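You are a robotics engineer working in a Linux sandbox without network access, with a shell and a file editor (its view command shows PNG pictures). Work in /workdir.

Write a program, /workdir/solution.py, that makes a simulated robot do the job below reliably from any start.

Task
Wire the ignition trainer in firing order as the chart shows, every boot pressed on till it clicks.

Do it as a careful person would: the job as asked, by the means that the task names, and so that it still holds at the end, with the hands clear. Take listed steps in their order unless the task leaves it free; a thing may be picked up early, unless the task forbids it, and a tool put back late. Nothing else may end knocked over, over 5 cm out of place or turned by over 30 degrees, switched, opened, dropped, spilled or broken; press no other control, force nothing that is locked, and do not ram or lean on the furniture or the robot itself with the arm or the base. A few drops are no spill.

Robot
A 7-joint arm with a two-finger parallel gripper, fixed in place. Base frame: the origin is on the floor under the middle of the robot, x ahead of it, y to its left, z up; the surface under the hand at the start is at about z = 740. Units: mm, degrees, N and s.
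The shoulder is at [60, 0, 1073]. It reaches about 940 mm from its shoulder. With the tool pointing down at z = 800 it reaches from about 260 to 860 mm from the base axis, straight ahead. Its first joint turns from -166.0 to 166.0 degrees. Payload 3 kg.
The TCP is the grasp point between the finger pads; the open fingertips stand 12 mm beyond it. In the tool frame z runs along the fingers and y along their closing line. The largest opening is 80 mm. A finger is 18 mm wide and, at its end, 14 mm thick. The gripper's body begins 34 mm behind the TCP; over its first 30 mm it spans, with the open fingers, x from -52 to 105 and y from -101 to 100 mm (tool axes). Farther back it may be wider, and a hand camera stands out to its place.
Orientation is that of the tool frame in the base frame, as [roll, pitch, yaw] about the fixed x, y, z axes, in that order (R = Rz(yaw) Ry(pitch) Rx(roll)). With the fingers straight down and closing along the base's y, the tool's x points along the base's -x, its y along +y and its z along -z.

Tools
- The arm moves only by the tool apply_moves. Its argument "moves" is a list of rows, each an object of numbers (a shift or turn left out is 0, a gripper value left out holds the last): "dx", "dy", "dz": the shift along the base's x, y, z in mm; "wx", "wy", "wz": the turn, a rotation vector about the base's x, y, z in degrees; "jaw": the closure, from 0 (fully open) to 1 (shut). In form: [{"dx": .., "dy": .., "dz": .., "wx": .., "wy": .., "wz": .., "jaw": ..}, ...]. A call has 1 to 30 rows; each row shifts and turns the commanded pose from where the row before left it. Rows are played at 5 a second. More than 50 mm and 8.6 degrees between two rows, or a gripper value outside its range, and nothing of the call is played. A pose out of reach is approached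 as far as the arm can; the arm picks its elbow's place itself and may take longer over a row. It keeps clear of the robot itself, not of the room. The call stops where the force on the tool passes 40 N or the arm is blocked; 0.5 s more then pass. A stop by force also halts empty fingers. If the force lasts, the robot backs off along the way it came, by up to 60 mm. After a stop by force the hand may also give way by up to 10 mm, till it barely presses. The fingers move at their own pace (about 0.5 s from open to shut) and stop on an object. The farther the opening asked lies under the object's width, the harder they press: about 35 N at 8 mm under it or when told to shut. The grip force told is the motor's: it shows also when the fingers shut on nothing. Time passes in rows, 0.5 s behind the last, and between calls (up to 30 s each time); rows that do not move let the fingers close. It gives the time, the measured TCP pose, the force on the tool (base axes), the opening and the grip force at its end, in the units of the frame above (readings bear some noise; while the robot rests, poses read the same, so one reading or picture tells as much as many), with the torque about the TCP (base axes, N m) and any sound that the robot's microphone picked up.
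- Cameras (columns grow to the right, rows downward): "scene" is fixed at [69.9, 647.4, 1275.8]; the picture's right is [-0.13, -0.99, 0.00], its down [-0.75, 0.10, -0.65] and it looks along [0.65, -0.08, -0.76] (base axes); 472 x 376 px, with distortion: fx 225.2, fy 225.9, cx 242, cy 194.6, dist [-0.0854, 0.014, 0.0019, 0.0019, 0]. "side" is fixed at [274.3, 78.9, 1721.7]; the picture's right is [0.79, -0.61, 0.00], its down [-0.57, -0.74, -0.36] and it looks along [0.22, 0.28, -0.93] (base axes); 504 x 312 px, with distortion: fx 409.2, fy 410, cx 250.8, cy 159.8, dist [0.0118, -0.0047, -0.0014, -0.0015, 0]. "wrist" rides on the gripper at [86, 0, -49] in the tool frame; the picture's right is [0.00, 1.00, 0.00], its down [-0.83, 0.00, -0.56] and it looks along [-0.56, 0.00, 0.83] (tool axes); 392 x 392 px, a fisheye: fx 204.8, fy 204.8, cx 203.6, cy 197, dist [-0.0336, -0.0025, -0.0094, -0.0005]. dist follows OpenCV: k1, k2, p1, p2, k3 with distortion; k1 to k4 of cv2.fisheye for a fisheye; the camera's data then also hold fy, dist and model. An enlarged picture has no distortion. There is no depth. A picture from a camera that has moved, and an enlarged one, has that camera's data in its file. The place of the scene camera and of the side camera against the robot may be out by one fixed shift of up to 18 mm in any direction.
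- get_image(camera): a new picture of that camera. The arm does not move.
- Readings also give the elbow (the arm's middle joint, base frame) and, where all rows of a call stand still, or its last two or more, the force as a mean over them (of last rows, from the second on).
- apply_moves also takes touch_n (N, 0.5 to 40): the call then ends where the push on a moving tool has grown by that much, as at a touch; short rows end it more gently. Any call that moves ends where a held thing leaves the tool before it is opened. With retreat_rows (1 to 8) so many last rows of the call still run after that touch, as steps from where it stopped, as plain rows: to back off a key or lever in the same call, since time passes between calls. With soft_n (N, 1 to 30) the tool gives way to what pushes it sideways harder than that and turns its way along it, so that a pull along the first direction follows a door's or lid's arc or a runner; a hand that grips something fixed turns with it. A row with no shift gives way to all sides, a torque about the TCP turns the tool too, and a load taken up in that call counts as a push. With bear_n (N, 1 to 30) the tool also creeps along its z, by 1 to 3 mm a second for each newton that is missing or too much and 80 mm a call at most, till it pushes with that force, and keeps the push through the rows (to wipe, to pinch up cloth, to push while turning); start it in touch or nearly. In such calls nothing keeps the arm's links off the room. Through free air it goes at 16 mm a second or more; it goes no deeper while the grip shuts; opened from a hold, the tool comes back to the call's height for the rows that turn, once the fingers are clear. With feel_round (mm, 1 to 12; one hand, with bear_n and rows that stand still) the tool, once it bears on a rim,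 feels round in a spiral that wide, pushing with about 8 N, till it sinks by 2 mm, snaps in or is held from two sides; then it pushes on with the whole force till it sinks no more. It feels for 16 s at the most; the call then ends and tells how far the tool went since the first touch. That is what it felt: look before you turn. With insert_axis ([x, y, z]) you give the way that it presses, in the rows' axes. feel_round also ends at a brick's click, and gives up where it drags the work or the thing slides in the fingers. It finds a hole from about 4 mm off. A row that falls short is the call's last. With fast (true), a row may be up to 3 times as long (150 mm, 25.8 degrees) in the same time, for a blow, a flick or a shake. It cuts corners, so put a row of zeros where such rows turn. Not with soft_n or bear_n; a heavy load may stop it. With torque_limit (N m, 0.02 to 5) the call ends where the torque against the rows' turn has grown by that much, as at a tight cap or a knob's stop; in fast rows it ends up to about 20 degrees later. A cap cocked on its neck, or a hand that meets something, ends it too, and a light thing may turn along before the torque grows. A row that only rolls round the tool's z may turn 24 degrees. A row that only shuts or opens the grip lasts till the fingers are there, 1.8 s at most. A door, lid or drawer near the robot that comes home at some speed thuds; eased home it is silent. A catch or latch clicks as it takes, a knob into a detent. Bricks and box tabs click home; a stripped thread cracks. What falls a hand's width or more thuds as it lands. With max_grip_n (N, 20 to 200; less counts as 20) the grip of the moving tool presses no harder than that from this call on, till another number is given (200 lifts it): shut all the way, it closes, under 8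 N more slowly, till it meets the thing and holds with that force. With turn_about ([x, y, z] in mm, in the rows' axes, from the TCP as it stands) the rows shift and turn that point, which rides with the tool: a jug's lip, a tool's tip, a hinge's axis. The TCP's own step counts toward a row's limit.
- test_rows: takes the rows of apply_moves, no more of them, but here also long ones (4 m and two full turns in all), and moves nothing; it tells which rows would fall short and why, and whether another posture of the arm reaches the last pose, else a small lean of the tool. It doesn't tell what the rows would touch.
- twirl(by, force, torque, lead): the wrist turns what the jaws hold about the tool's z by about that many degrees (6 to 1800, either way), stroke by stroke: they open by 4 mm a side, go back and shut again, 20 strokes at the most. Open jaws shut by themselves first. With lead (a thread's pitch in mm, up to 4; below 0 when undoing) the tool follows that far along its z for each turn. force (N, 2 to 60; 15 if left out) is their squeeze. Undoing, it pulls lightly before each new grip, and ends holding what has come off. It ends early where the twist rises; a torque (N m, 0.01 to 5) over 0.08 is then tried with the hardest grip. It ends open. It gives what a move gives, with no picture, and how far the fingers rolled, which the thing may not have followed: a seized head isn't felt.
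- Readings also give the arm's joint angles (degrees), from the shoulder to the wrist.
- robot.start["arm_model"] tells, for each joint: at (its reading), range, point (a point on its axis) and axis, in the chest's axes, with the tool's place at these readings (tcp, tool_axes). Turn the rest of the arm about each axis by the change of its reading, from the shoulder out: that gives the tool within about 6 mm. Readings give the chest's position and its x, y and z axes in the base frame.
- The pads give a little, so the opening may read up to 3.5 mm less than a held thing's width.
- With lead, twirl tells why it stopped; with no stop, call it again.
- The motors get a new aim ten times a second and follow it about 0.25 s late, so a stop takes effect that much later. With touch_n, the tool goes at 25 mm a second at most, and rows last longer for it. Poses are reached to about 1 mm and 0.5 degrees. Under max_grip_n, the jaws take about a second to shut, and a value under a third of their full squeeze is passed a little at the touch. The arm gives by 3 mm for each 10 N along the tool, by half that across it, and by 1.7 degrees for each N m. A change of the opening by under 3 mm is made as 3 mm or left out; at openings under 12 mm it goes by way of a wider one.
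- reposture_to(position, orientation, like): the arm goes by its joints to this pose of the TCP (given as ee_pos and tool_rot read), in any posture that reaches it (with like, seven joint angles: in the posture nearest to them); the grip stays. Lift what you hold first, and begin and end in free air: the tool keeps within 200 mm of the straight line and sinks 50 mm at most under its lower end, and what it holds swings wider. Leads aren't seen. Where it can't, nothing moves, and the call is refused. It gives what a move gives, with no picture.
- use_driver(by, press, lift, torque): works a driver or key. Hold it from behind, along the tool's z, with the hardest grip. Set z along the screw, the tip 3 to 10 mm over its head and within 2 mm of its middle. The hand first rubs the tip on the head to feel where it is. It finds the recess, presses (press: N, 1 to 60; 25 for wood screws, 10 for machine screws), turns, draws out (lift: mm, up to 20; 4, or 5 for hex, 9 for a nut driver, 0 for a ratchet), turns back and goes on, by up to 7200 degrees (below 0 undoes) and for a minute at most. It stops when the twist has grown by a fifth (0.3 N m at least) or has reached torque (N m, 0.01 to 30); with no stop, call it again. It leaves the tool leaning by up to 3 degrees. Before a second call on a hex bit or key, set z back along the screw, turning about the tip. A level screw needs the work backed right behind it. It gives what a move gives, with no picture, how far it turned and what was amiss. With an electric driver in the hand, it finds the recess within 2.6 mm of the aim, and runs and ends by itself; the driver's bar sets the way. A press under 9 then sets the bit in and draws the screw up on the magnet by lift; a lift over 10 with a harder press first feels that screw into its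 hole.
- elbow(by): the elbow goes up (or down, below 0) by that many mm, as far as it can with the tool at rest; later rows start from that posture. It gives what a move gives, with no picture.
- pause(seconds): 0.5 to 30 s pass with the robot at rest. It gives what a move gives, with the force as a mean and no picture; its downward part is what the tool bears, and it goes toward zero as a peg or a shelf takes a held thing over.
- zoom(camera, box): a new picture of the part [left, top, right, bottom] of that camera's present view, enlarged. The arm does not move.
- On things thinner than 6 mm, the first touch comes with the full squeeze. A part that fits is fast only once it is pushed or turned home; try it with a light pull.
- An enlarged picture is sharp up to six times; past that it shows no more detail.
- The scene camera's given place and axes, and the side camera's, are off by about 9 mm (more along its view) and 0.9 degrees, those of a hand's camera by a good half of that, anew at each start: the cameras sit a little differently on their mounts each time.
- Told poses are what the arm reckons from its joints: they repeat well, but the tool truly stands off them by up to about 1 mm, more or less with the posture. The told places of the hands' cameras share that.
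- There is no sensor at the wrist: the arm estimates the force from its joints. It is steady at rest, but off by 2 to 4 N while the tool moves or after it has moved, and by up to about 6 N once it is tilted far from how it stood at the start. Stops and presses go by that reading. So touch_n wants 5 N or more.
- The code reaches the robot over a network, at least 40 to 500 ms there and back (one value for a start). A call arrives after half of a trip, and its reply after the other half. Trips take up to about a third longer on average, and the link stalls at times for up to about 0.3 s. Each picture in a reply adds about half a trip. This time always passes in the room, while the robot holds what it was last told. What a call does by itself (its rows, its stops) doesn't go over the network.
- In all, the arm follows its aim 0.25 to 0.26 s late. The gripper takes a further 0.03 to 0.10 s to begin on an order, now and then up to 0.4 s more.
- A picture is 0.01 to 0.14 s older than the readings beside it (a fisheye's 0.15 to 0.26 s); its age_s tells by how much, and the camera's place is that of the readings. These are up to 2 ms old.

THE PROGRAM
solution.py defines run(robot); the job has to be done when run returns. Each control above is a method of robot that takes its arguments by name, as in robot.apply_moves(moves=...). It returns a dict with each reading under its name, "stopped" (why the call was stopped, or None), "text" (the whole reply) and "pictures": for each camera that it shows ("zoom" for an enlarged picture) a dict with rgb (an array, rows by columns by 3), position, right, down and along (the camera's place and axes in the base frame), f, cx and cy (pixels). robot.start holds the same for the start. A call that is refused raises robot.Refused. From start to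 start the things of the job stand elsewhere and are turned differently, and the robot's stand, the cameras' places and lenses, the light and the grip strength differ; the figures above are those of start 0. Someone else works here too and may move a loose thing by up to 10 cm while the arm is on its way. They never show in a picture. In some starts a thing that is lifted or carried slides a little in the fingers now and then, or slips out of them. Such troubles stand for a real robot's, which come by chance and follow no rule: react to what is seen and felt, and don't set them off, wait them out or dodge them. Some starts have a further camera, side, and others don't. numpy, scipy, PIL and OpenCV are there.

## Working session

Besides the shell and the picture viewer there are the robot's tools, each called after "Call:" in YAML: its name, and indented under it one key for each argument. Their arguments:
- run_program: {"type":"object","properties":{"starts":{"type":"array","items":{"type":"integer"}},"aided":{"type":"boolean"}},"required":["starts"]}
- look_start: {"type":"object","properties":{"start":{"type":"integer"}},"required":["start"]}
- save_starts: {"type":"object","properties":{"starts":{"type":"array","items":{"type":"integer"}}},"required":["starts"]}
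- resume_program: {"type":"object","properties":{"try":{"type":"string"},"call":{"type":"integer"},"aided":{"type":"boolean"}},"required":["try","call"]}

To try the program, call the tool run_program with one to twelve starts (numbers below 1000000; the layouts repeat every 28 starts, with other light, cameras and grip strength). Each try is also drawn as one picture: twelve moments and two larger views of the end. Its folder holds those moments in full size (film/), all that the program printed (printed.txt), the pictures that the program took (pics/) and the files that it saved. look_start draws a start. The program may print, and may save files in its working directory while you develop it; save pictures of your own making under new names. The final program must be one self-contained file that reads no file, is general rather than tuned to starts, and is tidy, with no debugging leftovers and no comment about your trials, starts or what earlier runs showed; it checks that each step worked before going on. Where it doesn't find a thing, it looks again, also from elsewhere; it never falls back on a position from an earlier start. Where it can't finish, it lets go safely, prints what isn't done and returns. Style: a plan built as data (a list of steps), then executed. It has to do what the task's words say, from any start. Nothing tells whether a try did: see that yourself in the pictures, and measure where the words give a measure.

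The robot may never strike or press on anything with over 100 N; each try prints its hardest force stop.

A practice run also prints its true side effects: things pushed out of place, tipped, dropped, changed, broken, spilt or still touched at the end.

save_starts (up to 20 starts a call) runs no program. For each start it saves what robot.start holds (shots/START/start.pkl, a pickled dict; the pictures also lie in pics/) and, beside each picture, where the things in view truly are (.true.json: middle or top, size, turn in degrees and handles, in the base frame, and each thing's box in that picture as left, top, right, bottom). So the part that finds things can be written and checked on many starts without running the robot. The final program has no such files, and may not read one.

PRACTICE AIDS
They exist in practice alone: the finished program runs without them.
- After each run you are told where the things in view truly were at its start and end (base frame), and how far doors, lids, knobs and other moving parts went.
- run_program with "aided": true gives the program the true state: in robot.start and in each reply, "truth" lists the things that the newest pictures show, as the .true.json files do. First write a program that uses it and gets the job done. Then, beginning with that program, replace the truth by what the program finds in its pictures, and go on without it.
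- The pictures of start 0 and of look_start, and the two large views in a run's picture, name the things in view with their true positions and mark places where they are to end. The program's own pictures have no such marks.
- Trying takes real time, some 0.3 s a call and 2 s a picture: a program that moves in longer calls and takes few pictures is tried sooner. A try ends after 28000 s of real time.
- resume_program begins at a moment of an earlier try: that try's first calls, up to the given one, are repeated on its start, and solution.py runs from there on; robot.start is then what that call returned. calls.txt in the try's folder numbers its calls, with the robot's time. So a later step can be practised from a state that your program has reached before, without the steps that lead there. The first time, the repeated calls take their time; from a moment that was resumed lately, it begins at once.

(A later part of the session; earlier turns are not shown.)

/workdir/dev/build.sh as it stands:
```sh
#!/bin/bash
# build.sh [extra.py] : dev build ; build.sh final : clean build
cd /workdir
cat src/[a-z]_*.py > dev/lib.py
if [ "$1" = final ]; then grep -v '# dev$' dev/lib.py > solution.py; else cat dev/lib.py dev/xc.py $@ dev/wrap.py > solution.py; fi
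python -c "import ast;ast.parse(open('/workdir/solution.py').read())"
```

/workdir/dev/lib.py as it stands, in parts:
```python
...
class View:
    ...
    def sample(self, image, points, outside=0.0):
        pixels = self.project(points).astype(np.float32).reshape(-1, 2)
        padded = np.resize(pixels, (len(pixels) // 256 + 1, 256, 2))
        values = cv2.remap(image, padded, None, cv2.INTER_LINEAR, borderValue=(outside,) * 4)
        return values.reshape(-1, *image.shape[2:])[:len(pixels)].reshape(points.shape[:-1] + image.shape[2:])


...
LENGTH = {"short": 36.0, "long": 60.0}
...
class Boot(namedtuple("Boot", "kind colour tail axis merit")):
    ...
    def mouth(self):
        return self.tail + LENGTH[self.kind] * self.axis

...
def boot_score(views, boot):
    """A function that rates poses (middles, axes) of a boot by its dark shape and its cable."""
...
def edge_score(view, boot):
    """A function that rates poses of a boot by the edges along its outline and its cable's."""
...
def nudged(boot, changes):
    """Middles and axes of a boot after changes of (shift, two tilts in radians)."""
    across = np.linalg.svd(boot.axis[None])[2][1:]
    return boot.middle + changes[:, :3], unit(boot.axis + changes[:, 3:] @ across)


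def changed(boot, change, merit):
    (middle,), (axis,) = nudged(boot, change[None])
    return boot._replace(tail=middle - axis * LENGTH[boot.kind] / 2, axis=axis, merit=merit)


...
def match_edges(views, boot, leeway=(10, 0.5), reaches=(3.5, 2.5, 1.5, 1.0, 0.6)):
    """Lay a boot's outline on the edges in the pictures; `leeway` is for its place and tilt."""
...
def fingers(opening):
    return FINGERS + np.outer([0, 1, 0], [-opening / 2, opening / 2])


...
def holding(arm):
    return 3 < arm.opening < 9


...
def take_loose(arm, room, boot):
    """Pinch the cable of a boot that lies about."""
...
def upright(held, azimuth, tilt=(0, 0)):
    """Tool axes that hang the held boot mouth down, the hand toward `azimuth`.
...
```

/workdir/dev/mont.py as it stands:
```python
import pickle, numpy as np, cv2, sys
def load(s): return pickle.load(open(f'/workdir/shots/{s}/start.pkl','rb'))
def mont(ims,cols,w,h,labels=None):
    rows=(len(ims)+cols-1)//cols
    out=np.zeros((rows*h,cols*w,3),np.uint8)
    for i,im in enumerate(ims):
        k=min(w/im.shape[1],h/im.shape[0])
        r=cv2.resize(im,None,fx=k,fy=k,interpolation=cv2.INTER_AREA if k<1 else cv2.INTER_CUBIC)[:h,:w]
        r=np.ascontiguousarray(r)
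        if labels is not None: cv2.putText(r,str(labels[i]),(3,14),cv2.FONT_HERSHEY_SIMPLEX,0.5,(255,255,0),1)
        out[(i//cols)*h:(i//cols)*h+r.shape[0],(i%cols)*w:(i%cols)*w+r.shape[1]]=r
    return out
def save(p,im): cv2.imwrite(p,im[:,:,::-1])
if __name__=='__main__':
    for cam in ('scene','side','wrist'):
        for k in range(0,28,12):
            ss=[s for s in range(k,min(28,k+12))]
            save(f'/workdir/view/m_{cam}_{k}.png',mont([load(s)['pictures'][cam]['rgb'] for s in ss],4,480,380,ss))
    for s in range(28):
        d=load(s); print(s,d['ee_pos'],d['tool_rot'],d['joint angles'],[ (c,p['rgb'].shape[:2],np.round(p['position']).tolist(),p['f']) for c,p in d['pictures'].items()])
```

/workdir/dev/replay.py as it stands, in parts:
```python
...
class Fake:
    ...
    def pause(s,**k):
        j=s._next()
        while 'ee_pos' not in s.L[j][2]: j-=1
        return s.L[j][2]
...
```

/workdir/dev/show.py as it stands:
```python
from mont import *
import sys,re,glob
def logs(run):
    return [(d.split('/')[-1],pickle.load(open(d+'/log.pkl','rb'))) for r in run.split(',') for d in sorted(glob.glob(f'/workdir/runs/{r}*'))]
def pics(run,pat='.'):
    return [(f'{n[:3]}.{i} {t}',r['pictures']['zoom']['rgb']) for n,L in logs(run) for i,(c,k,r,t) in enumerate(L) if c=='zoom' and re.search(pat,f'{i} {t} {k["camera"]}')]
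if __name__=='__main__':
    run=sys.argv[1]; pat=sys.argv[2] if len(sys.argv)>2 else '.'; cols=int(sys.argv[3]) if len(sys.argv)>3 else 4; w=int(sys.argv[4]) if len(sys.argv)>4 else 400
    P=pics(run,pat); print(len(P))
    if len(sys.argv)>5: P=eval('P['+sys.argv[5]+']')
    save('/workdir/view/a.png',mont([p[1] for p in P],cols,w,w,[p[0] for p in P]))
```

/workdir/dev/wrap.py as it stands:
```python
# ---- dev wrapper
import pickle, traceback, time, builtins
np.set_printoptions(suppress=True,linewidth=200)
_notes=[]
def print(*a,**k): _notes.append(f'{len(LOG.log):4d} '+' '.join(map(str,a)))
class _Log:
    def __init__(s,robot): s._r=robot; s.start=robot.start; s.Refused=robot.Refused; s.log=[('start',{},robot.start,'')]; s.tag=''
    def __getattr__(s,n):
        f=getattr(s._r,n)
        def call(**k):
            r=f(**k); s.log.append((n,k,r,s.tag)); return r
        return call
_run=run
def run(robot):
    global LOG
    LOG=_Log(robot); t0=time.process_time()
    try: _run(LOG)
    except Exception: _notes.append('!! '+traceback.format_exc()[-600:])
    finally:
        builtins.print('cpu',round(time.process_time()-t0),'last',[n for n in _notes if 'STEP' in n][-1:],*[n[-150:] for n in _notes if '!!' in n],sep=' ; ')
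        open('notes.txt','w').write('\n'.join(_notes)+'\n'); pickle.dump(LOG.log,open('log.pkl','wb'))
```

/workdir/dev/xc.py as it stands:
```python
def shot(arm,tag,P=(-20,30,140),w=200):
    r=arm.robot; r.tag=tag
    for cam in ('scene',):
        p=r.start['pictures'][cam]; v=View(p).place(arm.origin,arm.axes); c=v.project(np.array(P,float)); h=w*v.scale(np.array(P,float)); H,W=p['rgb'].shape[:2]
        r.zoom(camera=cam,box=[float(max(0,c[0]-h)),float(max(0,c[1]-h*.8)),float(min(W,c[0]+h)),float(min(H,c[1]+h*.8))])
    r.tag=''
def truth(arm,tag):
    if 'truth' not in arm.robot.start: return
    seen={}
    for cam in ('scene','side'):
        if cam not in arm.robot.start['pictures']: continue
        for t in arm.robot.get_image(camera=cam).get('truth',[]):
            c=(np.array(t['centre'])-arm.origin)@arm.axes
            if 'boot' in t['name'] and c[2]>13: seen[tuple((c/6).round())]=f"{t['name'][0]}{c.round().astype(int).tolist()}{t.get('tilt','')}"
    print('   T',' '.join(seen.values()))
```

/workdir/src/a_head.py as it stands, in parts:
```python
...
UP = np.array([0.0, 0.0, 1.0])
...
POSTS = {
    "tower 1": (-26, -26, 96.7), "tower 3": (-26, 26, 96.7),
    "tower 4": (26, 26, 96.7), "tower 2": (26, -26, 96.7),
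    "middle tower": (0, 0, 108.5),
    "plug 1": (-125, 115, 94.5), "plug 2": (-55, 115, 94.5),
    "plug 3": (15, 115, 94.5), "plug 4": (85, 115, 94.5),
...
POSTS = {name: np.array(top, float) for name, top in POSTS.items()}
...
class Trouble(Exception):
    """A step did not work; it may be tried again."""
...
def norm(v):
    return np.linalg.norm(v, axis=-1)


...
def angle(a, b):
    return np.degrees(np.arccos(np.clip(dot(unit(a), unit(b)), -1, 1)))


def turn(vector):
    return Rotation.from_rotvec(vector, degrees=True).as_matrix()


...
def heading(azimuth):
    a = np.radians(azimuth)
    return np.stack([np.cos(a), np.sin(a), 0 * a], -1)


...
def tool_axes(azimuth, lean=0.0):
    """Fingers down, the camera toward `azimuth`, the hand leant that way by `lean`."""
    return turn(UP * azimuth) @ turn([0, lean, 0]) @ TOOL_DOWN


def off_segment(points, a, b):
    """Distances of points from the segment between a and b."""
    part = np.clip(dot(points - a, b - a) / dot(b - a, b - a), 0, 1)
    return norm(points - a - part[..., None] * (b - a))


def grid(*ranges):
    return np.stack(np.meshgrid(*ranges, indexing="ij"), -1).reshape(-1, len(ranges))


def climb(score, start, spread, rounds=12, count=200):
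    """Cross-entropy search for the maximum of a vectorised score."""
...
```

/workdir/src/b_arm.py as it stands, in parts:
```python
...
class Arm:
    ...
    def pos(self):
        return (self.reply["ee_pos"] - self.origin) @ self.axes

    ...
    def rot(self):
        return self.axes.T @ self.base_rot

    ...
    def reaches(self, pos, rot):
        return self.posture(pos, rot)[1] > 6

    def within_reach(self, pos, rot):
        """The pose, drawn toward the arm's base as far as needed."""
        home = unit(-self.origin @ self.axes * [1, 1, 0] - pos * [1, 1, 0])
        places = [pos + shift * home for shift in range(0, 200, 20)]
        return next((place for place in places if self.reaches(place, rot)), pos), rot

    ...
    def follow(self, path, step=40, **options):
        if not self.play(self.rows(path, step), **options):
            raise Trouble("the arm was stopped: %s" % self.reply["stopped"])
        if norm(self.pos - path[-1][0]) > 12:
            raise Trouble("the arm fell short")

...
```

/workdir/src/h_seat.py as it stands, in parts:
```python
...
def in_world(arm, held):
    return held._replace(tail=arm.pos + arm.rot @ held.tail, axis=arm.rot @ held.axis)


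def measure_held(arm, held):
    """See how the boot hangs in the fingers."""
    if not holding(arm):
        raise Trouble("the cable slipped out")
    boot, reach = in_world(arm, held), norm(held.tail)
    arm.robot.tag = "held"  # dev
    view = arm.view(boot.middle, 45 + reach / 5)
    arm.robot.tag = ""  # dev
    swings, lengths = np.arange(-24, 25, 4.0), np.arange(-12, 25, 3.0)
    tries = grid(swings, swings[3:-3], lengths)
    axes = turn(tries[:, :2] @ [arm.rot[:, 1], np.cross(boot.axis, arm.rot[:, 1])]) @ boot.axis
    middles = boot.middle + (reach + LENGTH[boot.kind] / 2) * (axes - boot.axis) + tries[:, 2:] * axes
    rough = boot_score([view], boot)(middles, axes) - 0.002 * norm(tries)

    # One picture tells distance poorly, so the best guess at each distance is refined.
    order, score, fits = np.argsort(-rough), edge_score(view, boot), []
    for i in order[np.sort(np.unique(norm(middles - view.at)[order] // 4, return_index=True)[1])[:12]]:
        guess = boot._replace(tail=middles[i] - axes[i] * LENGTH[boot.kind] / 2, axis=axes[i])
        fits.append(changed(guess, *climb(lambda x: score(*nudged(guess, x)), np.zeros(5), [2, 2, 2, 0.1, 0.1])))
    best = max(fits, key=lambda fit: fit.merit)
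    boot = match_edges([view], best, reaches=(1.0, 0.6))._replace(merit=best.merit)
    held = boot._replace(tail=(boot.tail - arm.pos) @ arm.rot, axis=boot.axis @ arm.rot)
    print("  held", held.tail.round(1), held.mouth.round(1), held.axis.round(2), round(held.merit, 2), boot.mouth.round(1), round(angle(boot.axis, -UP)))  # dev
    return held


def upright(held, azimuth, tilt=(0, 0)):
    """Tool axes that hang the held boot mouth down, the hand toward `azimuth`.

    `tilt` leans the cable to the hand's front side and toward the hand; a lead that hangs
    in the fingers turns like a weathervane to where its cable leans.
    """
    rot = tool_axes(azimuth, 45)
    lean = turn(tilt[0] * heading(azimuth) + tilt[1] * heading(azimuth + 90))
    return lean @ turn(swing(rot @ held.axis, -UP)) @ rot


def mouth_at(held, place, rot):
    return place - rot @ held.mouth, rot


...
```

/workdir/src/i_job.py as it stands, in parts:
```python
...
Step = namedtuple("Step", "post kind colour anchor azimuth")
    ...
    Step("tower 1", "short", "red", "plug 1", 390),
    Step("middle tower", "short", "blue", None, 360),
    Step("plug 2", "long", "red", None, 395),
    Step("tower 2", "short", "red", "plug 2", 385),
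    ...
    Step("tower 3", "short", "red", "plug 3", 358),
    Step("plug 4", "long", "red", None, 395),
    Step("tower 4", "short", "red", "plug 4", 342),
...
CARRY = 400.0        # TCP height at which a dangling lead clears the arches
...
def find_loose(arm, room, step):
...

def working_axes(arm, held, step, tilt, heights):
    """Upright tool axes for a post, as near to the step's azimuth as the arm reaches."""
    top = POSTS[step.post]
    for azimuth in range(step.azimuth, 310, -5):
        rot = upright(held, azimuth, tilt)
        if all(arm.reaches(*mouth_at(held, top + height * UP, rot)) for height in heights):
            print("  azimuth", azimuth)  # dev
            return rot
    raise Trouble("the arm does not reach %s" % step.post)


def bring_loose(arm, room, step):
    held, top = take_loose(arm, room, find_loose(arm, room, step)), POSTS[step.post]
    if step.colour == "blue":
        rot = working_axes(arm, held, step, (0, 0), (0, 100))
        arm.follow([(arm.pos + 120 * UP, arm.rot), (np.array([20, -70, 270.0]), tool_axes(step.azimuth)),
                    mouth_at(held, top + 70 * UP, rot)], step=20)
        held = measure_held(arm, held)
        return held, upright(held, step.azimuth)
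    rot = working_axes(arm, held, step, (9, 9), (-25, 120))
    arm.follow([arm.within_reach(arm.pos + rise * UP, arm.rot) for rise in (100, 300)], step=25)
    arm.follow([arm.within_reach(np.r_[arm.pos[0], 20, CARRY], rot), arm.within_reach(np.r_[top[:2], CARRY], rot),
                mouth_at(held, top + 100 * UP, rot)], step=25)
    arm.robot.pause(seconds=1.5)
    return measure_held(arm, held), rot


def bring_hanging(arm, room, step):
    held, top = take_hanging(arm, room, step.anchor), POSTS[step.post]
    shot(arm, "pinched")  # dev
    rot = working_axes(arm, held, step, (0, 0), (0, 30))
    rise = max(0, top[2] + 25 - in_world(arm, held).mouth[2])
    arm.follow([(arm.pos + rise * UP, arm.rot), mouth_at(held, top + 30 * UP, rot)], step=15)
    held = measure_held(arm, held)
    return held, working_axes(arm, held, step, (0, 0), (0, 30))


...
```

Call:
run_program:
  starts: [0]
  aided: true

```text
start 0: the program ran to its end; ended at 355 s after 260 calls; force stops 1, the hardest at 45 N; side effects: ht lead3 is still touched; picture: runs/027_start0/film.png
truly, at the start (base frame, mm): plug lead middle [172.0, 555.0, 745.0]; long boot middle [251.0, 469.0, 749.0], turned 66.0 degrees; short boot middle [281.0, 548.0, 751.0], turned -151.0 degrees; plug lead middle [622.0, 78.0, 745.0]; long boot middle [514.0, 123.0, 749.0], turned -157.0 degrees; short boot middle [578.0, 178.0, 751.0], turned 53.0 degrees; plug lead middle [257.0, 671.0, 745.0]; long boot middle [345.0, 593.0, 749.0], turned 72.0 degrees; short boot middle [366.0, 675.0, 751.0], turned -145.0 degrees; plug lead middle [736.0, 163.0, 745.0]; long boot middle [623.0, 195.0, 749.0], turned -150.0 degrees; short boot middle [680.0, 257.0, 751.0], turned 60.0 degrees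; coil lead middle [349.0, 378.0, 804.0]; short boot middle [415.0, 250.0, 751.0], turned -144.0 degrees
truly, at the end (base frame, mm): plug lead middle [448.0, 444.0, 943.0]; long boot middle [457.0, 534.0, 841.0], turned 149.0 degrees; short boot middle [428.0, 367.0, 844.0], turned 169.0 degrees; plug lead middle [622.0, 78.0, 745.0]; long boot middle [514.0, 123.0, 749.0], turned -157.0 degrees; short boot middle [578.0, 178.0, 751.0], turned 53.0 degrees; plug lead middle [521.0, 345.0, 957.0]; long boot middle [507.0, 484.0, 839.0], turned 147.0 degrees; short boot middle [528.0, 259.0, 928.0], turned -175.0 degrees; plug lead middle [736.0, 163.0, 745.0]; long boot middle [623.0, 195.0, 749.0], turned -150.0 degrees; short boot middle [680.0, 257.0, 751.0], turned 60.0 degrees; coil lead middle [392.0, 377.0, 912.0]; short boot middle [464.0, 366.0, 855.0], turned 158.0 degrees; chart middle [703.0, 590.0, 873.0], turned -47.0 degrees
cpu ; 28 ; last ; [' 232 STEP tower 2'] ; : stopped in row 4: the force on the tool passed its limit at 45 N (the readings are from after the stop); the commanded pose is now the measured one
```

```bash
cd /workdir; grep -v '^ *[0-9]*     [-0-9]' runs/027*/notes.txt | cut -c1-200
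```

```text
   8 board [420. 450.   6.] 464.2900953292147 371.13355546557875 314.1410850621355 0.42406435366030093
  26 calibrated 24 0.3823100971988638 [ 3.5  -1.75 -2.77 -0.32  0.09  0.19] [464.8 366.6 740.1] -44.97292902533282
  29 chart [  7. 225.  -2.] 0.7947068000281606
  29 STEP plug 1
  36   seen short [-289.  148.   10.] [0.91 0.41 0.03] 0.7
  36   seen long [-246.   76.    8.] [0.91 0.42 0.  ] 0.68
  36   seen long [-225.  -79.    9.] [0.95 0.32 0.05] 0.68
  36   seen short [-259.   -2.   11.] [0.96 0.29 0.06] 0.66
  36   grasp [-269.  -94.   16.] side [0. 0. 1.] y [ 0.32 -0.95  0.  ] 16.0 45 24 (11, 96, 96) 13
  44   close [-224.   -79.6    8.8] [ 0.95  0.32 -0.02] 0.61
  44   grasp [-268.  -95.   16.] side [0. 0. 1.] y [ 0.32 -0.95 -0.  ] 16.0 45 24 (11, 96, 96) 13
  49   pinched 5.7 [ 0.6 -0.4 -0.2] [-0.2  0.1  2.3]
  49   azimuth 395
  54   held [ 6.3  0.1 15.1] [54.8 -1.2 50.5] [ 0.81 -0.02  0.59] 0.62 [-123.3  117.6  196.2] 10
  57   held [ 6.1 -0.1 15.7] [54.4 -1.5 51.2] [ 0.81 -0.02  0.59] 0.62 [-124.9  115.3  114.1] 10
  60   held [ 6.2  0.  15.3] [54.5 -1.5 50.9] [ 0.8  -0.03  0.59] 0.61 [-125.6  114.9  103.7] 11
  79    T l[-124, 114, 101]1 s[-108, 58, 45]19
  79 STEP tower 1
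  89   arch [-107.   51.   66.] 288 0.91 [0.9 0.9 0.8 0.8 0.8 0.8]
  89   grasp [-94.  25. 140.] side [0.98 0.18 0.03] y [ 0.16 -0.83 -0.53] 80.0 45 29 (10, 9, 96) 80
  94   pinched 5.7 [-0.2  0.5  0.6] [ 2.3 -0.1  2.1]
  95   azimuth 390
  98   held [50.9 -2.1 70.5] [77.8 -3.6 94.4] [ 0.75 -0.04  0.66] 0.65 [-37.5 -27.8 120.6] 4
  98   azimuth 390
 101   held [51.  -2.2 71.7] [78.9 -4.1 94.4] [ 0.78 -0.05  0.63] 0.68 [-25.5 -24.9 115.5] 3
 104   held [51.2 -2.1 70.5] [78.6 -4.2 93.7] [ 0.76 -0.06  0.65] 0.67 [-26.6 -25.5 106.6] 2
 113   held [ 8.4  0.1 14.2] [37.9 -0.9 34.8] [ 0.82 -0.03  0.57] 0.52 [-26.1 -27.5  93.1] 7
 127    T l[-124, 113, 101]3 s[-26, -26, 104]2
 127 STEP middle tower
 134   seen short [  46. -118.   11.] [ 0.99 -0.13  0.07] 0.63
 134   grasp [   4. -113.   16.] side [0. 0. 1.] y [ 0.48 -0.88  0.  ] 24.0 45 40 (9, 96, 96) 62
 142   close [  46.2 -118.5   10.8] [ 0.99 -0.1   0.01] 0.68
 142   grasp [   4. -114.   16.] side [0. 0. 1.] y [ 0.5  -0.86  0.  ] 24.0 45 40 (11, 96, 96) 62
 147   pinched 5.7 [-1.2  0.3  0.4] [-0.  -1.1  1.7]
 147   azimuth 360
 150   held [13.   0.  23.1] [43.3 -1.5 42.5] [ 0.84 -0.04  0.54] 0.68 [  1.7   0.6 177.5] 13
 153   held [13.  -0.3 23.3] [42.8 -2.1 43.3] [ 0.83 -0.05  0.56] 0.74 [ -1.2   0.8 128.3] 1
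 156   held [12.9 -0.2 23.2] [42.6 -1.9 43.4] [ 0.83 -0.05  0.56] 0.71 [ -0.    0.2 117.6] 2
 165   held [11.4 -0.2 15.3] [44.3 -2.5 29.8] [ 0.91 -0.06  0.4 ] 0.56 [ -1.7   0.2 103.3] 9
 180    T l[-124, 113, 101]3 s[-26, -26, 104]2 s[1, 1, 114]2
 180 STEP plug 2
 187   seen short [-289.  148.   10.] [0.91 0.42 0.03] 0.71
 187   seen long [-246.   76.    8.] [0.91 0.42 0.02] 0.69
 187   seen long [-145.  156.   29.] [ 0.06 -0.18 -0.98] 0.42
 187   grasp [-287.   57.   16.] side [0. 0. 1.] y [ 0.42 -0.91 -0.  ] 16.0 45 24 (11, 96, 96) 13
 195   close [-245.1   75.5    8.3] [ 0.9   0.43 -0.01] 0.6
 195   grasp [-287.   56.   16.] side [0. 0. 1.] y [ 0.43 -0.9   0.  ] 16.0 45 24 (11, 96, 96) 13
 200   pinched 5.7 [ 0.2 -0.2 -0.4] [ 0.4 -0.7  1.7]
 200   azimuth 395
 206   held [ 7.1  0.3 15.2] [54.5 -1.4 52. ] [ 0.79 -0.03  0.61] 0.61 [-54.2 117.1 196. ] 11
 209   held [ 7.2  0.3 15.1] [54.3 -1.4 52.3] [ 0.78 -0.03  0.62] 0.63 [-55.1 115.6 114. ] 11
 212   held [ 6.5  0.4 15.3] [54.4 -1.3 51.3] [ 0.8  -0.03  0.6 ] 0.63 [-54.7 114.7 104.2] 11
 232    T l[-124, 113, 101]3 s[-26, -26, 104]2 l[-54, 114, 99]1 s[-38, 61, 45]19 s[1, 1, 114]2
 232 STEP tower 2
 242   arch [-37.  54.  65.] 287 0.91 [0.8 0.8 0.8 0.8 0.8 0.8]
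 242   grasp [-22.  36. 125.] side [0.94 0.34 0.06] y [ 0.35 -0.92 -0.18] 64.0 45 29 (3, 3, 96) 102
 247   pinched 5.4 [-0.7 -0.4 -0.5] [2.7 1.8 3.3]
 248   azimuth 385
 251   held [ 51.7 -18.8  70.1] [ 73.7 -19.8  98.5] [ 0.61 -0.03  0.79] 0.39 [  1.1 -14.7 104.8] 7
 251   azimuth 385
 254   held [ 32.4 -42.8 122.5] [ 55.6 -43.1 150. ] [ 0.65 -0.01  0.76] 0.5 [-25.  -25.8  86.5] 3
 257   held [  8.5 -64.1 165.3] [ 31.7 -64.  192.8] [0.64 0.   0.77] 0.55 [-24.3 -25.7  86.4] 3
 260   held [-16.1 -81.2 199.6] [  6.4 -81.6 227.7] [ 0.62 -0.01  0.78] 0.58 [-24.  -25.7  86.9] 2
!! , held, top, rot)
    ~~~~^^^^^^^^^^^^^^^^^^^^^
  File "solution.py", line 1014, in seat
    held = hover(arm, held, top, rot)
  File "solution.py", line 992, in hover
    arm.follow([mouth_at(held, top + height * UP, rot)], step=10)
    ~~~~~~~~~~^^^^^^^^^^^^^^^^^^^^^^^^^^^^^^^^^^^^^^^^^^^^^^^^^^^
  File "solution.py", line 234, in follow
    raise Trouble("the arm was stopped: %s" % self.reply["stopped"])
<run_path>.Trouble: the arm was stopped: stopped in row 4: the force on the tool passed its limit at 45 N (the readings are from after the stop); the commanded pose is now the measured one
```

```bash
cd /workdir/dev; python show.py 027 '^(1[0-9][0-9]|2[0-9][0-9]) (hung|slid|done|pinched|pressed)|^25[0-9] held|^2[34][0-9] arch' 5 360
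```

```text
18
```

View /workdir/view/a.png

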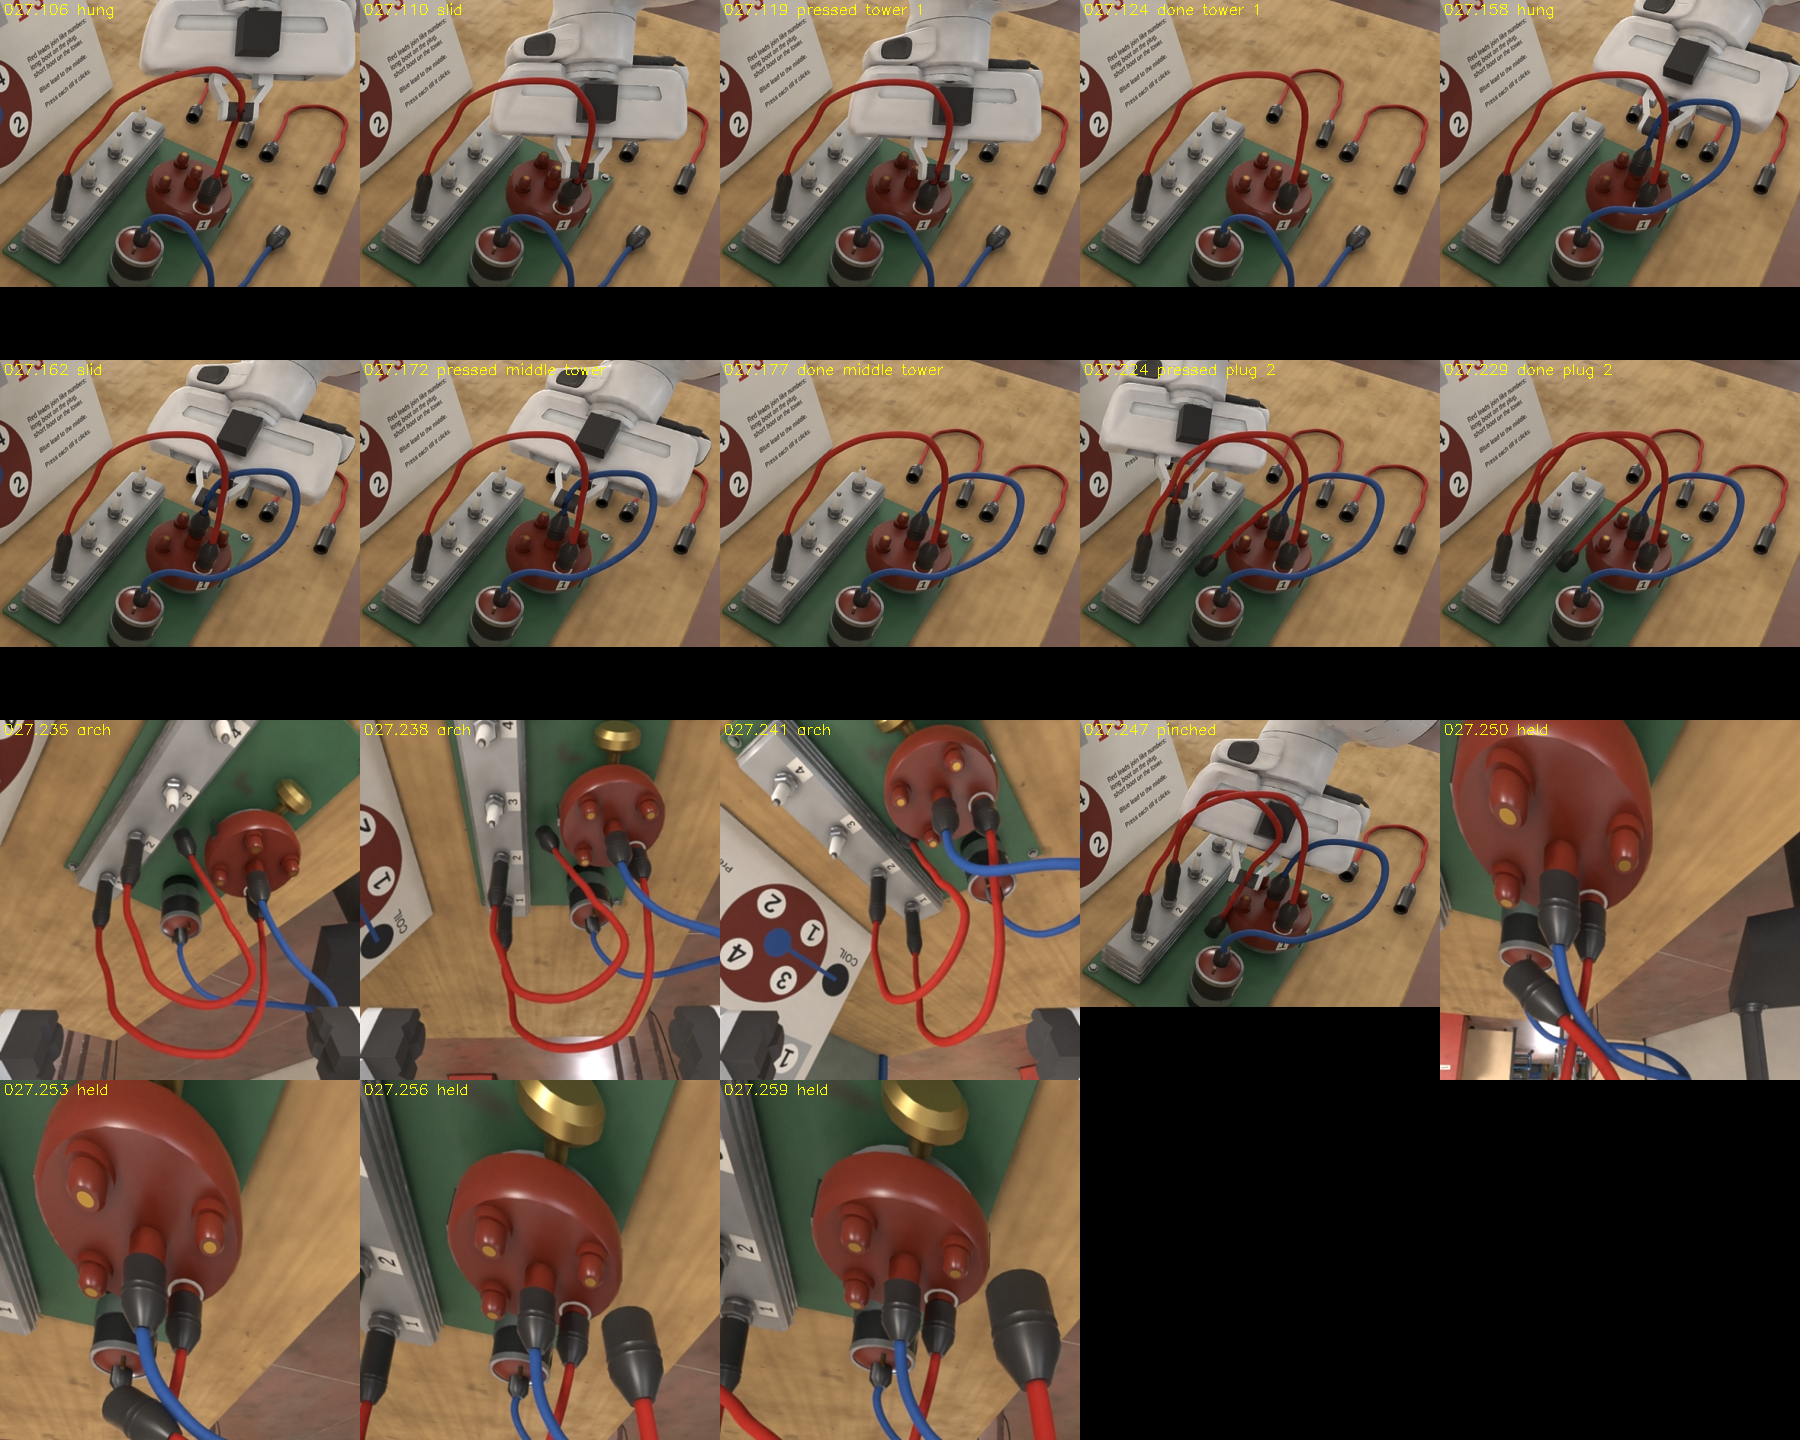

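```bash
cd /workdir; python - <<'E'
p='src/h_seat.py'; s=open(p).read()
old=s[s.index("def measure_held"):s.index("def upright")]
new='''def measure_held(arm, held):
    """See how the boot hangs in the fingers."""
    if not holding(arm):
        raise Trouble("the cable slipped out")
    boot, reach, length = in_world(arm, held), norm(held.tail), LENGTH[held.kind]
    arm.robot.tag = "held"  # dev
    view = arm.view(boot.middle, 45 + reach / 5)
    arm.robot.tag = ""  # dev
    swings = np.arange(-24, 25, 4.0)
    tries = grid(swings, swings[2:-2], np.arange(-12, 28, 3.0))
    axes = turn(tries[:, :2] @ [arm.rot[:, 1], np.cross(boot.axis, arm.rot[:, 1])]) @ boot.axis
    tails = boot.tail + reach * (axes - boot.axis) + tries[:, 2:] * axes
    middles, cables = tails + axes * length / 2, tails + np.linspace(0.1, 0.5, 5)[:, None, None] * (arm.pos - tails)
    rough = (boot_score([view], boot)(middles, axes) - 0.002 * norm(tries)
             + 0.2 * view.sample(view.cable[boot.colour], cables, 0.7).mean(0))

    # One picture tells distance poorly, so the best guess at each distance is refined.
    order, score, fits = np.argsort(-rough), edge_score(view, boot), []
    for i in order[np.sort(np.unique(norm(middles - view.at)[order] // 4, return_index=True)[1])[:12]]:
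        guess = boot._replace(tail=tails[i], axis=axes[i])
        fits.append(changed(guess, *climb(lambda x: score(*nudged(guess, x)), np.zeros(5), [2, 2, 2, 0.1, 0.1])))
    best = max(fits, key=lambda fit: fit.merit)
    boot = match_edges([view], best, reaches=(1.0, 0.6))
    held = boot._replace(tail=(boot.tail - arm.pos) @ arm.rot, axis=boot.axis @ arm.rot)
    print("  held", held.tail.round(1), held.axis.round(2), round(best.merit, 2), boot.mouth.round(1), round(angle(boot.axis, -UP)))  # dev
    if best.merit < 0.4 or off_segment(arm.pos, boot.tail, boot.tail - 160 * boot.axis) > 10 + reach / 4:
        raise Trouble("the boot does not show below the fingers")
    return held


'''
s=s.replace(old,new); open(p,'w').write(s)
p='src/i_job.py'; s=open(p).read()
s=s.replace('''    Step("middle tower", "short", "blue", None, 360),
''','').replace('''    Step("plug 4", ''','''    Step("middle tower", "short", "blue", None, 378),
    Step("plug 4", ''')
s=s.replace('''        arm.follow([(arm.pos + 120 * UP, arm.rot), (np.array([20, -70, 270.0]), tool_axes(step.azimuth)),
                    mouth_at(held, top + 70 * UP, rot)], step=20)
''','''        arm.follow([(np.r_[arm.pos[0], -125, 110], arm.rot), (np.array([80, -100, 200.0]), tool_axes(360)),
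                    mouth_at(held, top + 65 * heading(step.azimuth) + 25 * UP, rot)], step=20)
''')
open(p,'w').write(s)
E
dev/build.sh
```

```text
(no output)
```

Call:
run_program:
  starts: [0]
  aided: true

```text
start 0: the program ran to its end; ended at 411 s after 293 calls; force stops 0; side effects: ht lead2 is still touched; picture: runs/028_start0/film.png
truly, at the start (base frame, mm): plug lead middle [172.0, 555.0, 745.0]; long boot middle [251.0, 469.0, 749.0], turned 66.0 degrees; short boot middle [281.0, 548.0, 751.0], turned -151.0 degrees; plug lead middle [622.0, 78.0, 745.0]; long boot middle [514.0, 123.0, 749.0], turned -157.0 degrees; short boot middle [578.0, 178.0, 751.0], turned 53.0 degrees; plug lead middle [257.0, 671.0, 745.0]; long boot middle [345.0, 593.0, 749.0], turned 72.0 degrees; short boot middle [366.0, 675.0, 751.0], turned -145.0 degrees; plug lead middle [736.0, 163.0, 745.0]; long boot middle [623.0, 195.0, 749.0], turned -150.0 degrees; short boot middle [680.0, 257.0, 751.0], turned 60.0 degrees; coil lead middle [349.0, 378.0, 804.0]; short boot middle [415.0, 250.0, 751.0], turned -144.0 degrees
truly, at the end (base frame, mm): plug lead middle [447.0, 448.0, 942.0]; long boot middle [457.0, 535.0, 840.0], turned 149.0 degrees; short boot middle [428.0, 367.0, 844.0], turned 169.0 degrees; plug lead middle [628.0, 514.0, 854.0]; long boot middle [557.0, 437.0, 840.0], turned -36.0 degrees; short boot middle [594.0, 485.0, 759.0], turned -35.0 degrees; plug lead middle [491.0, 401.0, 943.0]; long boot middle [506.0, 485.0, 840.0], turned 147.0 degrees; short boot middle [466.0, 330.0, 843.0], turned 167.0 degrees; plug lead middle [736.0, 163.0, 745.0]; long boot middle [623.0, 195.0, 749.0], turned -150.0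 degrees; short boot middle [680.0, 257.0, 751.0], turned 60.0 degrees; coil lead middle [349.0, 378.0, 804.0]; short boot middle [415.0, 250.0, 751.0], turned -144.0 degrees; chart middle [703.0, 590.0, 873.0], turned -47.0 degrees
cpu ; 32 ; last ; [' 279 STEP tower 3'] ; lution.py", line 849, in pinch
    raise Trouble("the fingers did not close on one cable")
<run_path>.Trouble: the fingers did not close on one cable
```

```bash
cd /workdir; cat > dev/n.sh <<'E'
#!/bin/bash
# n.sh RUNGLOB [from-regex]
sed -n "/${2:-STEP}/,\$p" /workdir/runs/$1*/notes.txt | grep -v '^ *[0-9]*     [-0-9]' | cut -c1-${3:-200}
E
chmod +x dev/n.sh; dev/n.sh 028 'STEP tower 2'
```

```text
 178 STEP tower 2
 188   arch [-39.  50.  66.] 285 0.91 [0.8 0.8 0.8 0.8 0.8 0.8]
 188   grasp [-27.  21. 148.] side [ 1.    0.03 -0.07] y [-0.   -0.93 -0.36] 88.0 45 24 (13, 5, 96) 80
 193   pinched 6.0 [ 0.1  0.1 -0. ] [ 1.1 -0.6  2.4]
 194   azimuth 385
 197   held [61.3 -9.  69.5] [ 0.74 -0.13  0.66] 0.56 [ 17.  -14.  123.1] 9
 197   azimuth 385
 200   held [ 61.5 -10.9  69.6] [ 0.75 -0.15  0.65] 0.56 [ 25.8 -24.  116.4] 1
 203   held [ 61.7 -10.9  69.2] [ 0.75 -0.15  0.65] 0.55 [ 25.8 -25.4 105.7] 1
 212   held [10.4 -1.2 13.7] [ 0.82 -0.1   0.57] 0.6 [ 27.4 -27.2  92.5] 7
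 227    T l[-124, 114, 100]2 s[-26, -26, 104]3 l[-54, 113, 100]3 s[27, -25, 103]4
 227 STEP plug 3
 235   seen short [228.  75.  10.] [-0.97 -0.2   0.17] 0.71
 235   seen long [ 207. -138.    9.] [-1.   -0.01  0.04] 0.7
 235   seen short [213. -54.  11.] [-1.   -0.01  0.09] 0.69
 235   seen long [233.  -9.   9.] [-0.99 -0.15  0.07] 0.68
 235   grasp [ 253. -137.   16.] side [0. 0. 1.] y [-0.01  1.    0.  ] 16.0 45 24 (11, 96, 96) 13
 243   close [ 206.3 -138.3    8.5] [-1.   -0.02  0.  ] 0.69
 243   grasp [ 252. -137.   16.] side [0. 0. 1.] y [-0.02  1.    0.  ] 16.0 45 24 (11, 96, 96) 13
 248   pinched 5.7 [-0.2 -0.   0. ] [0.7 0.6 3.7]
 248   azimuth 395
 254   held [ 5.9 -0.4 14.9] [0.81 0.04 0.59] 0.58 [ 19.6 115.  194.8] 7
 257   held [ 5.9 -0.2 15.4] [0.8  0.04 0.6 ] 0.53 [ 15.4 114.  114.8] 7
 260   held [ 6.7 -0.5 14.6] [0.8  0.04 0.6 ] 0.53 [ 14.9 115.4 103.2] 7
 279    T l[-124, 114, 100]2 s[-26, -26, 104]3 l[15, 114, 100]2 s[8, 172, 45]19 l[-54, 113, 100]3 s[27, -25, 103]4
 279 STEP tower 3
 289   arch [  5. 180.  63.] 97 0.78 [0.8 0.8 0.8 0.8 0.8 0.8]
 289   grasp [  7. 198. 116.] side [ 0.64 -0.67  0.37] y [-0.77 -0.59  0.26] 56.0 45 24 (9, -15, 96) 126
 294   pinched 0.0 [-0.1  0.3 -0.4] [ 0.7 -2.2  4.8]
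!! ine 1122, in connect
    held, rot = (bring_hanging if step.anchor else bring_loose)(arm, room, step)
                ~~~~~~~~~~~~~~~~~~~~~~~~~~~~~~~~~~~~~~~~~~~~~~~^^^^^^^^^^^^^^^^^
  File "solution.py", line 1112, in bring_hanging
    held, top = take_hanging(arm, room, step.anchor), POSTS[step.post]
                ~~~~~~~~~~~~^^^^^^^^^^^^^^^^^^^^^^^^
  File "solution.py", line 915, in take_hanging
    return pinch(arm, boot, grasp)
  File "solution.py", line 849, in pinch
    raise Trouble("the fingers did not close on one cable")
<run_path>.Trouble: the fingers did not close on one cable
```

```bash
cd /workdir; python - <<'E'
p='src/i_job.py'; s=open(p).read()
old=s[s.index("def working_axes"):s.index("def bring_hanging")]
new='''def working_azimuth(arm, held, step, tilt, heights):
    """The azimuth nearest to the step's own at which the arm reaches the post."""
    top = POSTS[step.post]
    for azimuth in range(step.azimuth, 310, -5):
        if all(arm.reaches(*mouth_at(held, top + height * UP, upright(held, azimuth, tilt))) for height in heights):
            print("  azimuth", azimuth)  # dev
            return azimuth
    raise Trouble("the arm does not reach %s" % step.post)


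def bring_loose(arm, room, step):
    held, top = take_loose(arm, room, find_loose(arm, room, step)), POSTS[step.post]
    if step.colour == "blue":
        rot = upright(held, step.azimuth)
        arm.follow([(np.r_[arm.pos[0], -125, 110], arm.rot), (np.array([80, -100, 200.0]), tool_axes(360)),
                    mouth_at(held, top + 65 * heading(step.azimuth) + 25 * UP, rot)], step=20)
        held = measure_held(arm, held)
        return held, upright(held, step.azimuth)
    azimuth = working_azimuth(arm, held, step, (9, 9), (-25, 120))
    away, aside, rot = (upright(held, azimuth, tilt) for tilt in ((3, -8), (10, 0), (9, 9)))
    arm.follow([arm.within_reach(arm.pos + rise * UP, arm.rot) for rise in (100, 300)], step=25)
    arm.follow([arm.within_reach(np.r_[arm.pos[0], 20, CARRY], away), arm.within_reach(np.r_[top[:2], CARRY], aside),
                mouth_at(held, top + 150 * UP, rot)], step=25)
    arm.robot.pause(seconds=1.5)
    arm.robot.tag = "wide"; arm.view(arm.pos, 999); arm.robot.tag = ""; truth(arm, "")  # dev
    return measure_held(arm, held), rot


'''
s=s.replace(old,new)
s=s.replace("    rot = working_axes(arm, held, step, (0, 0), (0, 30))\n","    azimuth = working_azimuth(arm, held, step, (0, 0), (0, 30))\n    rot = upright(held, azimuth)\n").replace("return held, working_axes(arm, held, step, (0, 0), (0, 30))","return held, upright(held, azimuth)")
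open(p,'w').write(s)
E
dev/build.sh
```

```text
(no output)
```

Call:
run_program:
  starts: [0]
  aided: true

```text
start 0: the program ran to its end; ended at 509 s after 390 calls; force stops 0; side effects: ht coil lead is still touched; picture: runs/029_start0/film.png
truly, at the start (base frame, mm): plug lead middle [172.0, 555.0, 745.0]; long boot middle [251.0, 469.0, 749.0], turned 66.0 degrees; short boot middle [281.0, 548.0, 751.0], turned -151.0 degrees; plug lead middle [622.0, 78.0, 745.0]; long boot middle [514.0, 123.0, 749.0], turned -157.0 degrees; short boot middle [578.0, 178.0, 751.0], turned 53.0 degrees; plug lead middle [257.0, 671.0, 745.0]; long boot middle [345.0, 593.0, 749.0], turned 72.0 degrees; short boot middle [366.0, 675.0, 751.0], turned -145.0 degrees; plug lead middle [736.0, 163.0, 745.0]; long boot middle [623.0, 195.0, 749.0], turned -150.0 degrees; short boot middle [680.0, 257.0, 751.0], turned 60.0 degrees; coil lead middle [349.0, 378.0, 804.0]; short boot middle [415.0, 250.0, 751.0], turned -144.0 degrees
truly, at the end (base frame, mm): plug lead middle [440.0, 449.0, 942.0]; long boot middle [457.0, 534.0, 840.0], turned 142.0 degrees; short boot middle [428.0, 367.0, 843.0], turned 169.0 degrees; plug lead middle [507.0, 416.0, 946.0]; long boot middle [556.0, 437.0, 841.0], turned -139.0 degrees; short boot middle [466.0, 403.0, 844.0], turned 138.0 degrees; plug lead middle [473.0, 409.0, 942.0]; long boot middle [507.0, 485.0, 840.0], turned 138.0 degrees; short boot middle [464.0, 331.0, 844.0], turned 164.0 degrees; plug lead middle [736.0, 163.0, 745.0]; long boot middle [623.0, 195.0, 749.0], turned -150.0 degrees; coil lead middle [396.0, 385.0, 931.0]; short boot middle [467.0, 365.0, 876.0],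 turned 157.0 degrees; chart middle [703.0, 590.0, 873.0], turned -47.0 degrees
cpu ; 30 ; last ; [' 346 STEP middle tower'] ;  line 954, in measure_held
    raise Trouble("the boot does not show below the fingers")
<run_path>.Trouble: the boot does not show below the fingers
```

```bash
cd /workdir; dev/n.sh 029 'STEP plug 3' | grep -v seen
```

```text
 235 STEP plug 3
 243   grasp [ 253. -137.   16.] side [0. 0. 1.] y [-0.02  1.   -0.  ] 16.0 45 24 (11, 96, 96) 13
 251   close [ 206.6 -138.1    8.8] [-1.   -0.02 -0.  ] 0.69
 251   grasp [ 253. -137.   16.] side [0. 0. 1.] y [-0.02  1.    0.  ] 16.0 45 24 (11, 96, 96) 13
 256   pinched 5.7 [0.2 0.2 0.1] [1.1 0.4 3.6]
 256   azimuth 395
 264    T l[-124, 113, 100]2 s[-26, -26, 103]4 l[16, 109, 276]12 s[-3, 57, 279]55 l[-54, 114, 100]3 s[26, -26, 104]6
 266   held [ 6.4  0.4 15.4] [0.69 0.02 0.73] 0.62 [  8.7 109.3 246.1] 13
 269   held [ 7.5 -0.2 14.5] [0.68 0.07 0.73] 0.52 [ 17.  113.3 113.8] 12
 272   held [ 8.7  0.1 13.8] [0.7  0.07 0.71] 0.53 [ 17.4 116.4 103.1] 11
 275   held [ 9.8  0.  12.7] [0.67 0.07 0.74] 0.54 [ 14.6 114.2 103.1] 13
 298    T l[-124, 113, 100]2 s[-26, -26, 103]4 l[17, 114, 101]3 s[43, 89, 73]38 l[-54, 114, 100]3 s[26, -26, 104]6
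 298 STEP tower 3
 308   arch [54. 91. 88.] 351 0.86 [0.9 0.9 0.8 0.8 0.8 0.8]
 308   grasp [ 64.  91. 100.] side [ 0.51 -0.79 -0.33] y [-0.47 -0.58  0.67] 16.0 38 29 (8, 2, 96) 54
 313   pinched 6.0 [ 2.5 -2.6 -1. ] [ 1.4 -2.8  2.5]
 314   azimuth 358
 317   held [30.   0.3 22.9] [ 0.7  -0.03  0.71] 0.65 [-13.   26.6 106.1] 7
 320   held [29.8  0.1 22.9] [ 0.69 -0.03  0.72] 0.67 [-25.8  26.3 116.6] 0
 323   held [30.2  0.3 22.4] [ 0.68 -0.03  0.73] 0.61 [-25.9  25.7 105.9] 2
 332   held [11.8  0.  13.5] [0.71 0.01 0.7 ] 0.64 [-25.1  25.4  91.6] 2
 346    T l[-124, 113, 100]2 s[-26, -26, 103]4 l[15, 114, 101]3 s[-25, 27, 104]3 l[-54, 114, 100]2 s[25, -26, 104]7
 346 STEP middle tower
 353   grasp [   4. -112.   16.] side [0. 0. 1.] y [ 0.47 -0.88  0.  ] 24.0 45 40 (8, 96, 96) 66
 361   close [  46.6 -118.5   10.6] [ 0.99 -0.1   0.02] 0.68
 361   grasp [   5. -114.   16.] side [0. 0. 1.] y [ 0.5  -0.86  0.  ] 24.0 45 40 (11, 96, 96) 62
 366   pinched 5.7 [ 0.7  0.4 -0.6] [ 0.3 -1.6  1.6]
 369   held [12.6  0.3 20.2] [0.85 0.02 0.52] 0.65 [ 64.6  20.  135.5] 14
 372   held [12.4  0.1 20.5] [ 0.83 -0.01  0.56] 0.66 [ -2.2   0.5 129.2] 3
 375   held [12.3 -0.  20.6] [ 0.84 -0.02  0.54] 0.64 [  0.6   0.1 117.1] 2
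 384   held [10.4  0.3 15.5] [ 0.88 -0.01  0.47] 0.54 [ -4.9  -1.  104.4] 4
 388   held [12.  -0.2 14.2] [0.88 0.01 0.48] 0.58 [  0.7  -0.5 128.1] 3
 391   held [ 9.   0.3 17.8] [ 0.98 -0.01  0.21] 0.58 [  5.9   1.6 120.3] 20
!!  "solution.py", line 1173, in run
    try: _run(LOG)
         ~~~~^^^^^
  File "solution.py", line 1140, in run
    connect(arm, room, step)
    ~~~~~~~^^^^^^^^^^^^^^^^^
  File "solution.py", line 1126, in connect
    seat(arm, held, top, rot)
    ~~~~^^^^^^^^^^^^^^^^^^^^^
  File "solution.py", line 1023, in seat
    held = hover(arm, held, top, rot)
  File "solution.py", line 997, in hover
    held = measure_held(arm, held)
  File "solution.py", line 954, in measure_held
    raise Trouble("the boot does not show below the fingers")
<run_path>.Trouble: the boot does not show below the fingers
```

```bash
cd /workdir/dev; python show.py 029 '^(26[0-9]|29[0-9]|3[0-9][0-9]) (hung|slid|done|pinched|pressed|wide)|^3(2[0-9]|3[0-9]|[6-9][0-9]) held' 5 360
```

```text
18
```

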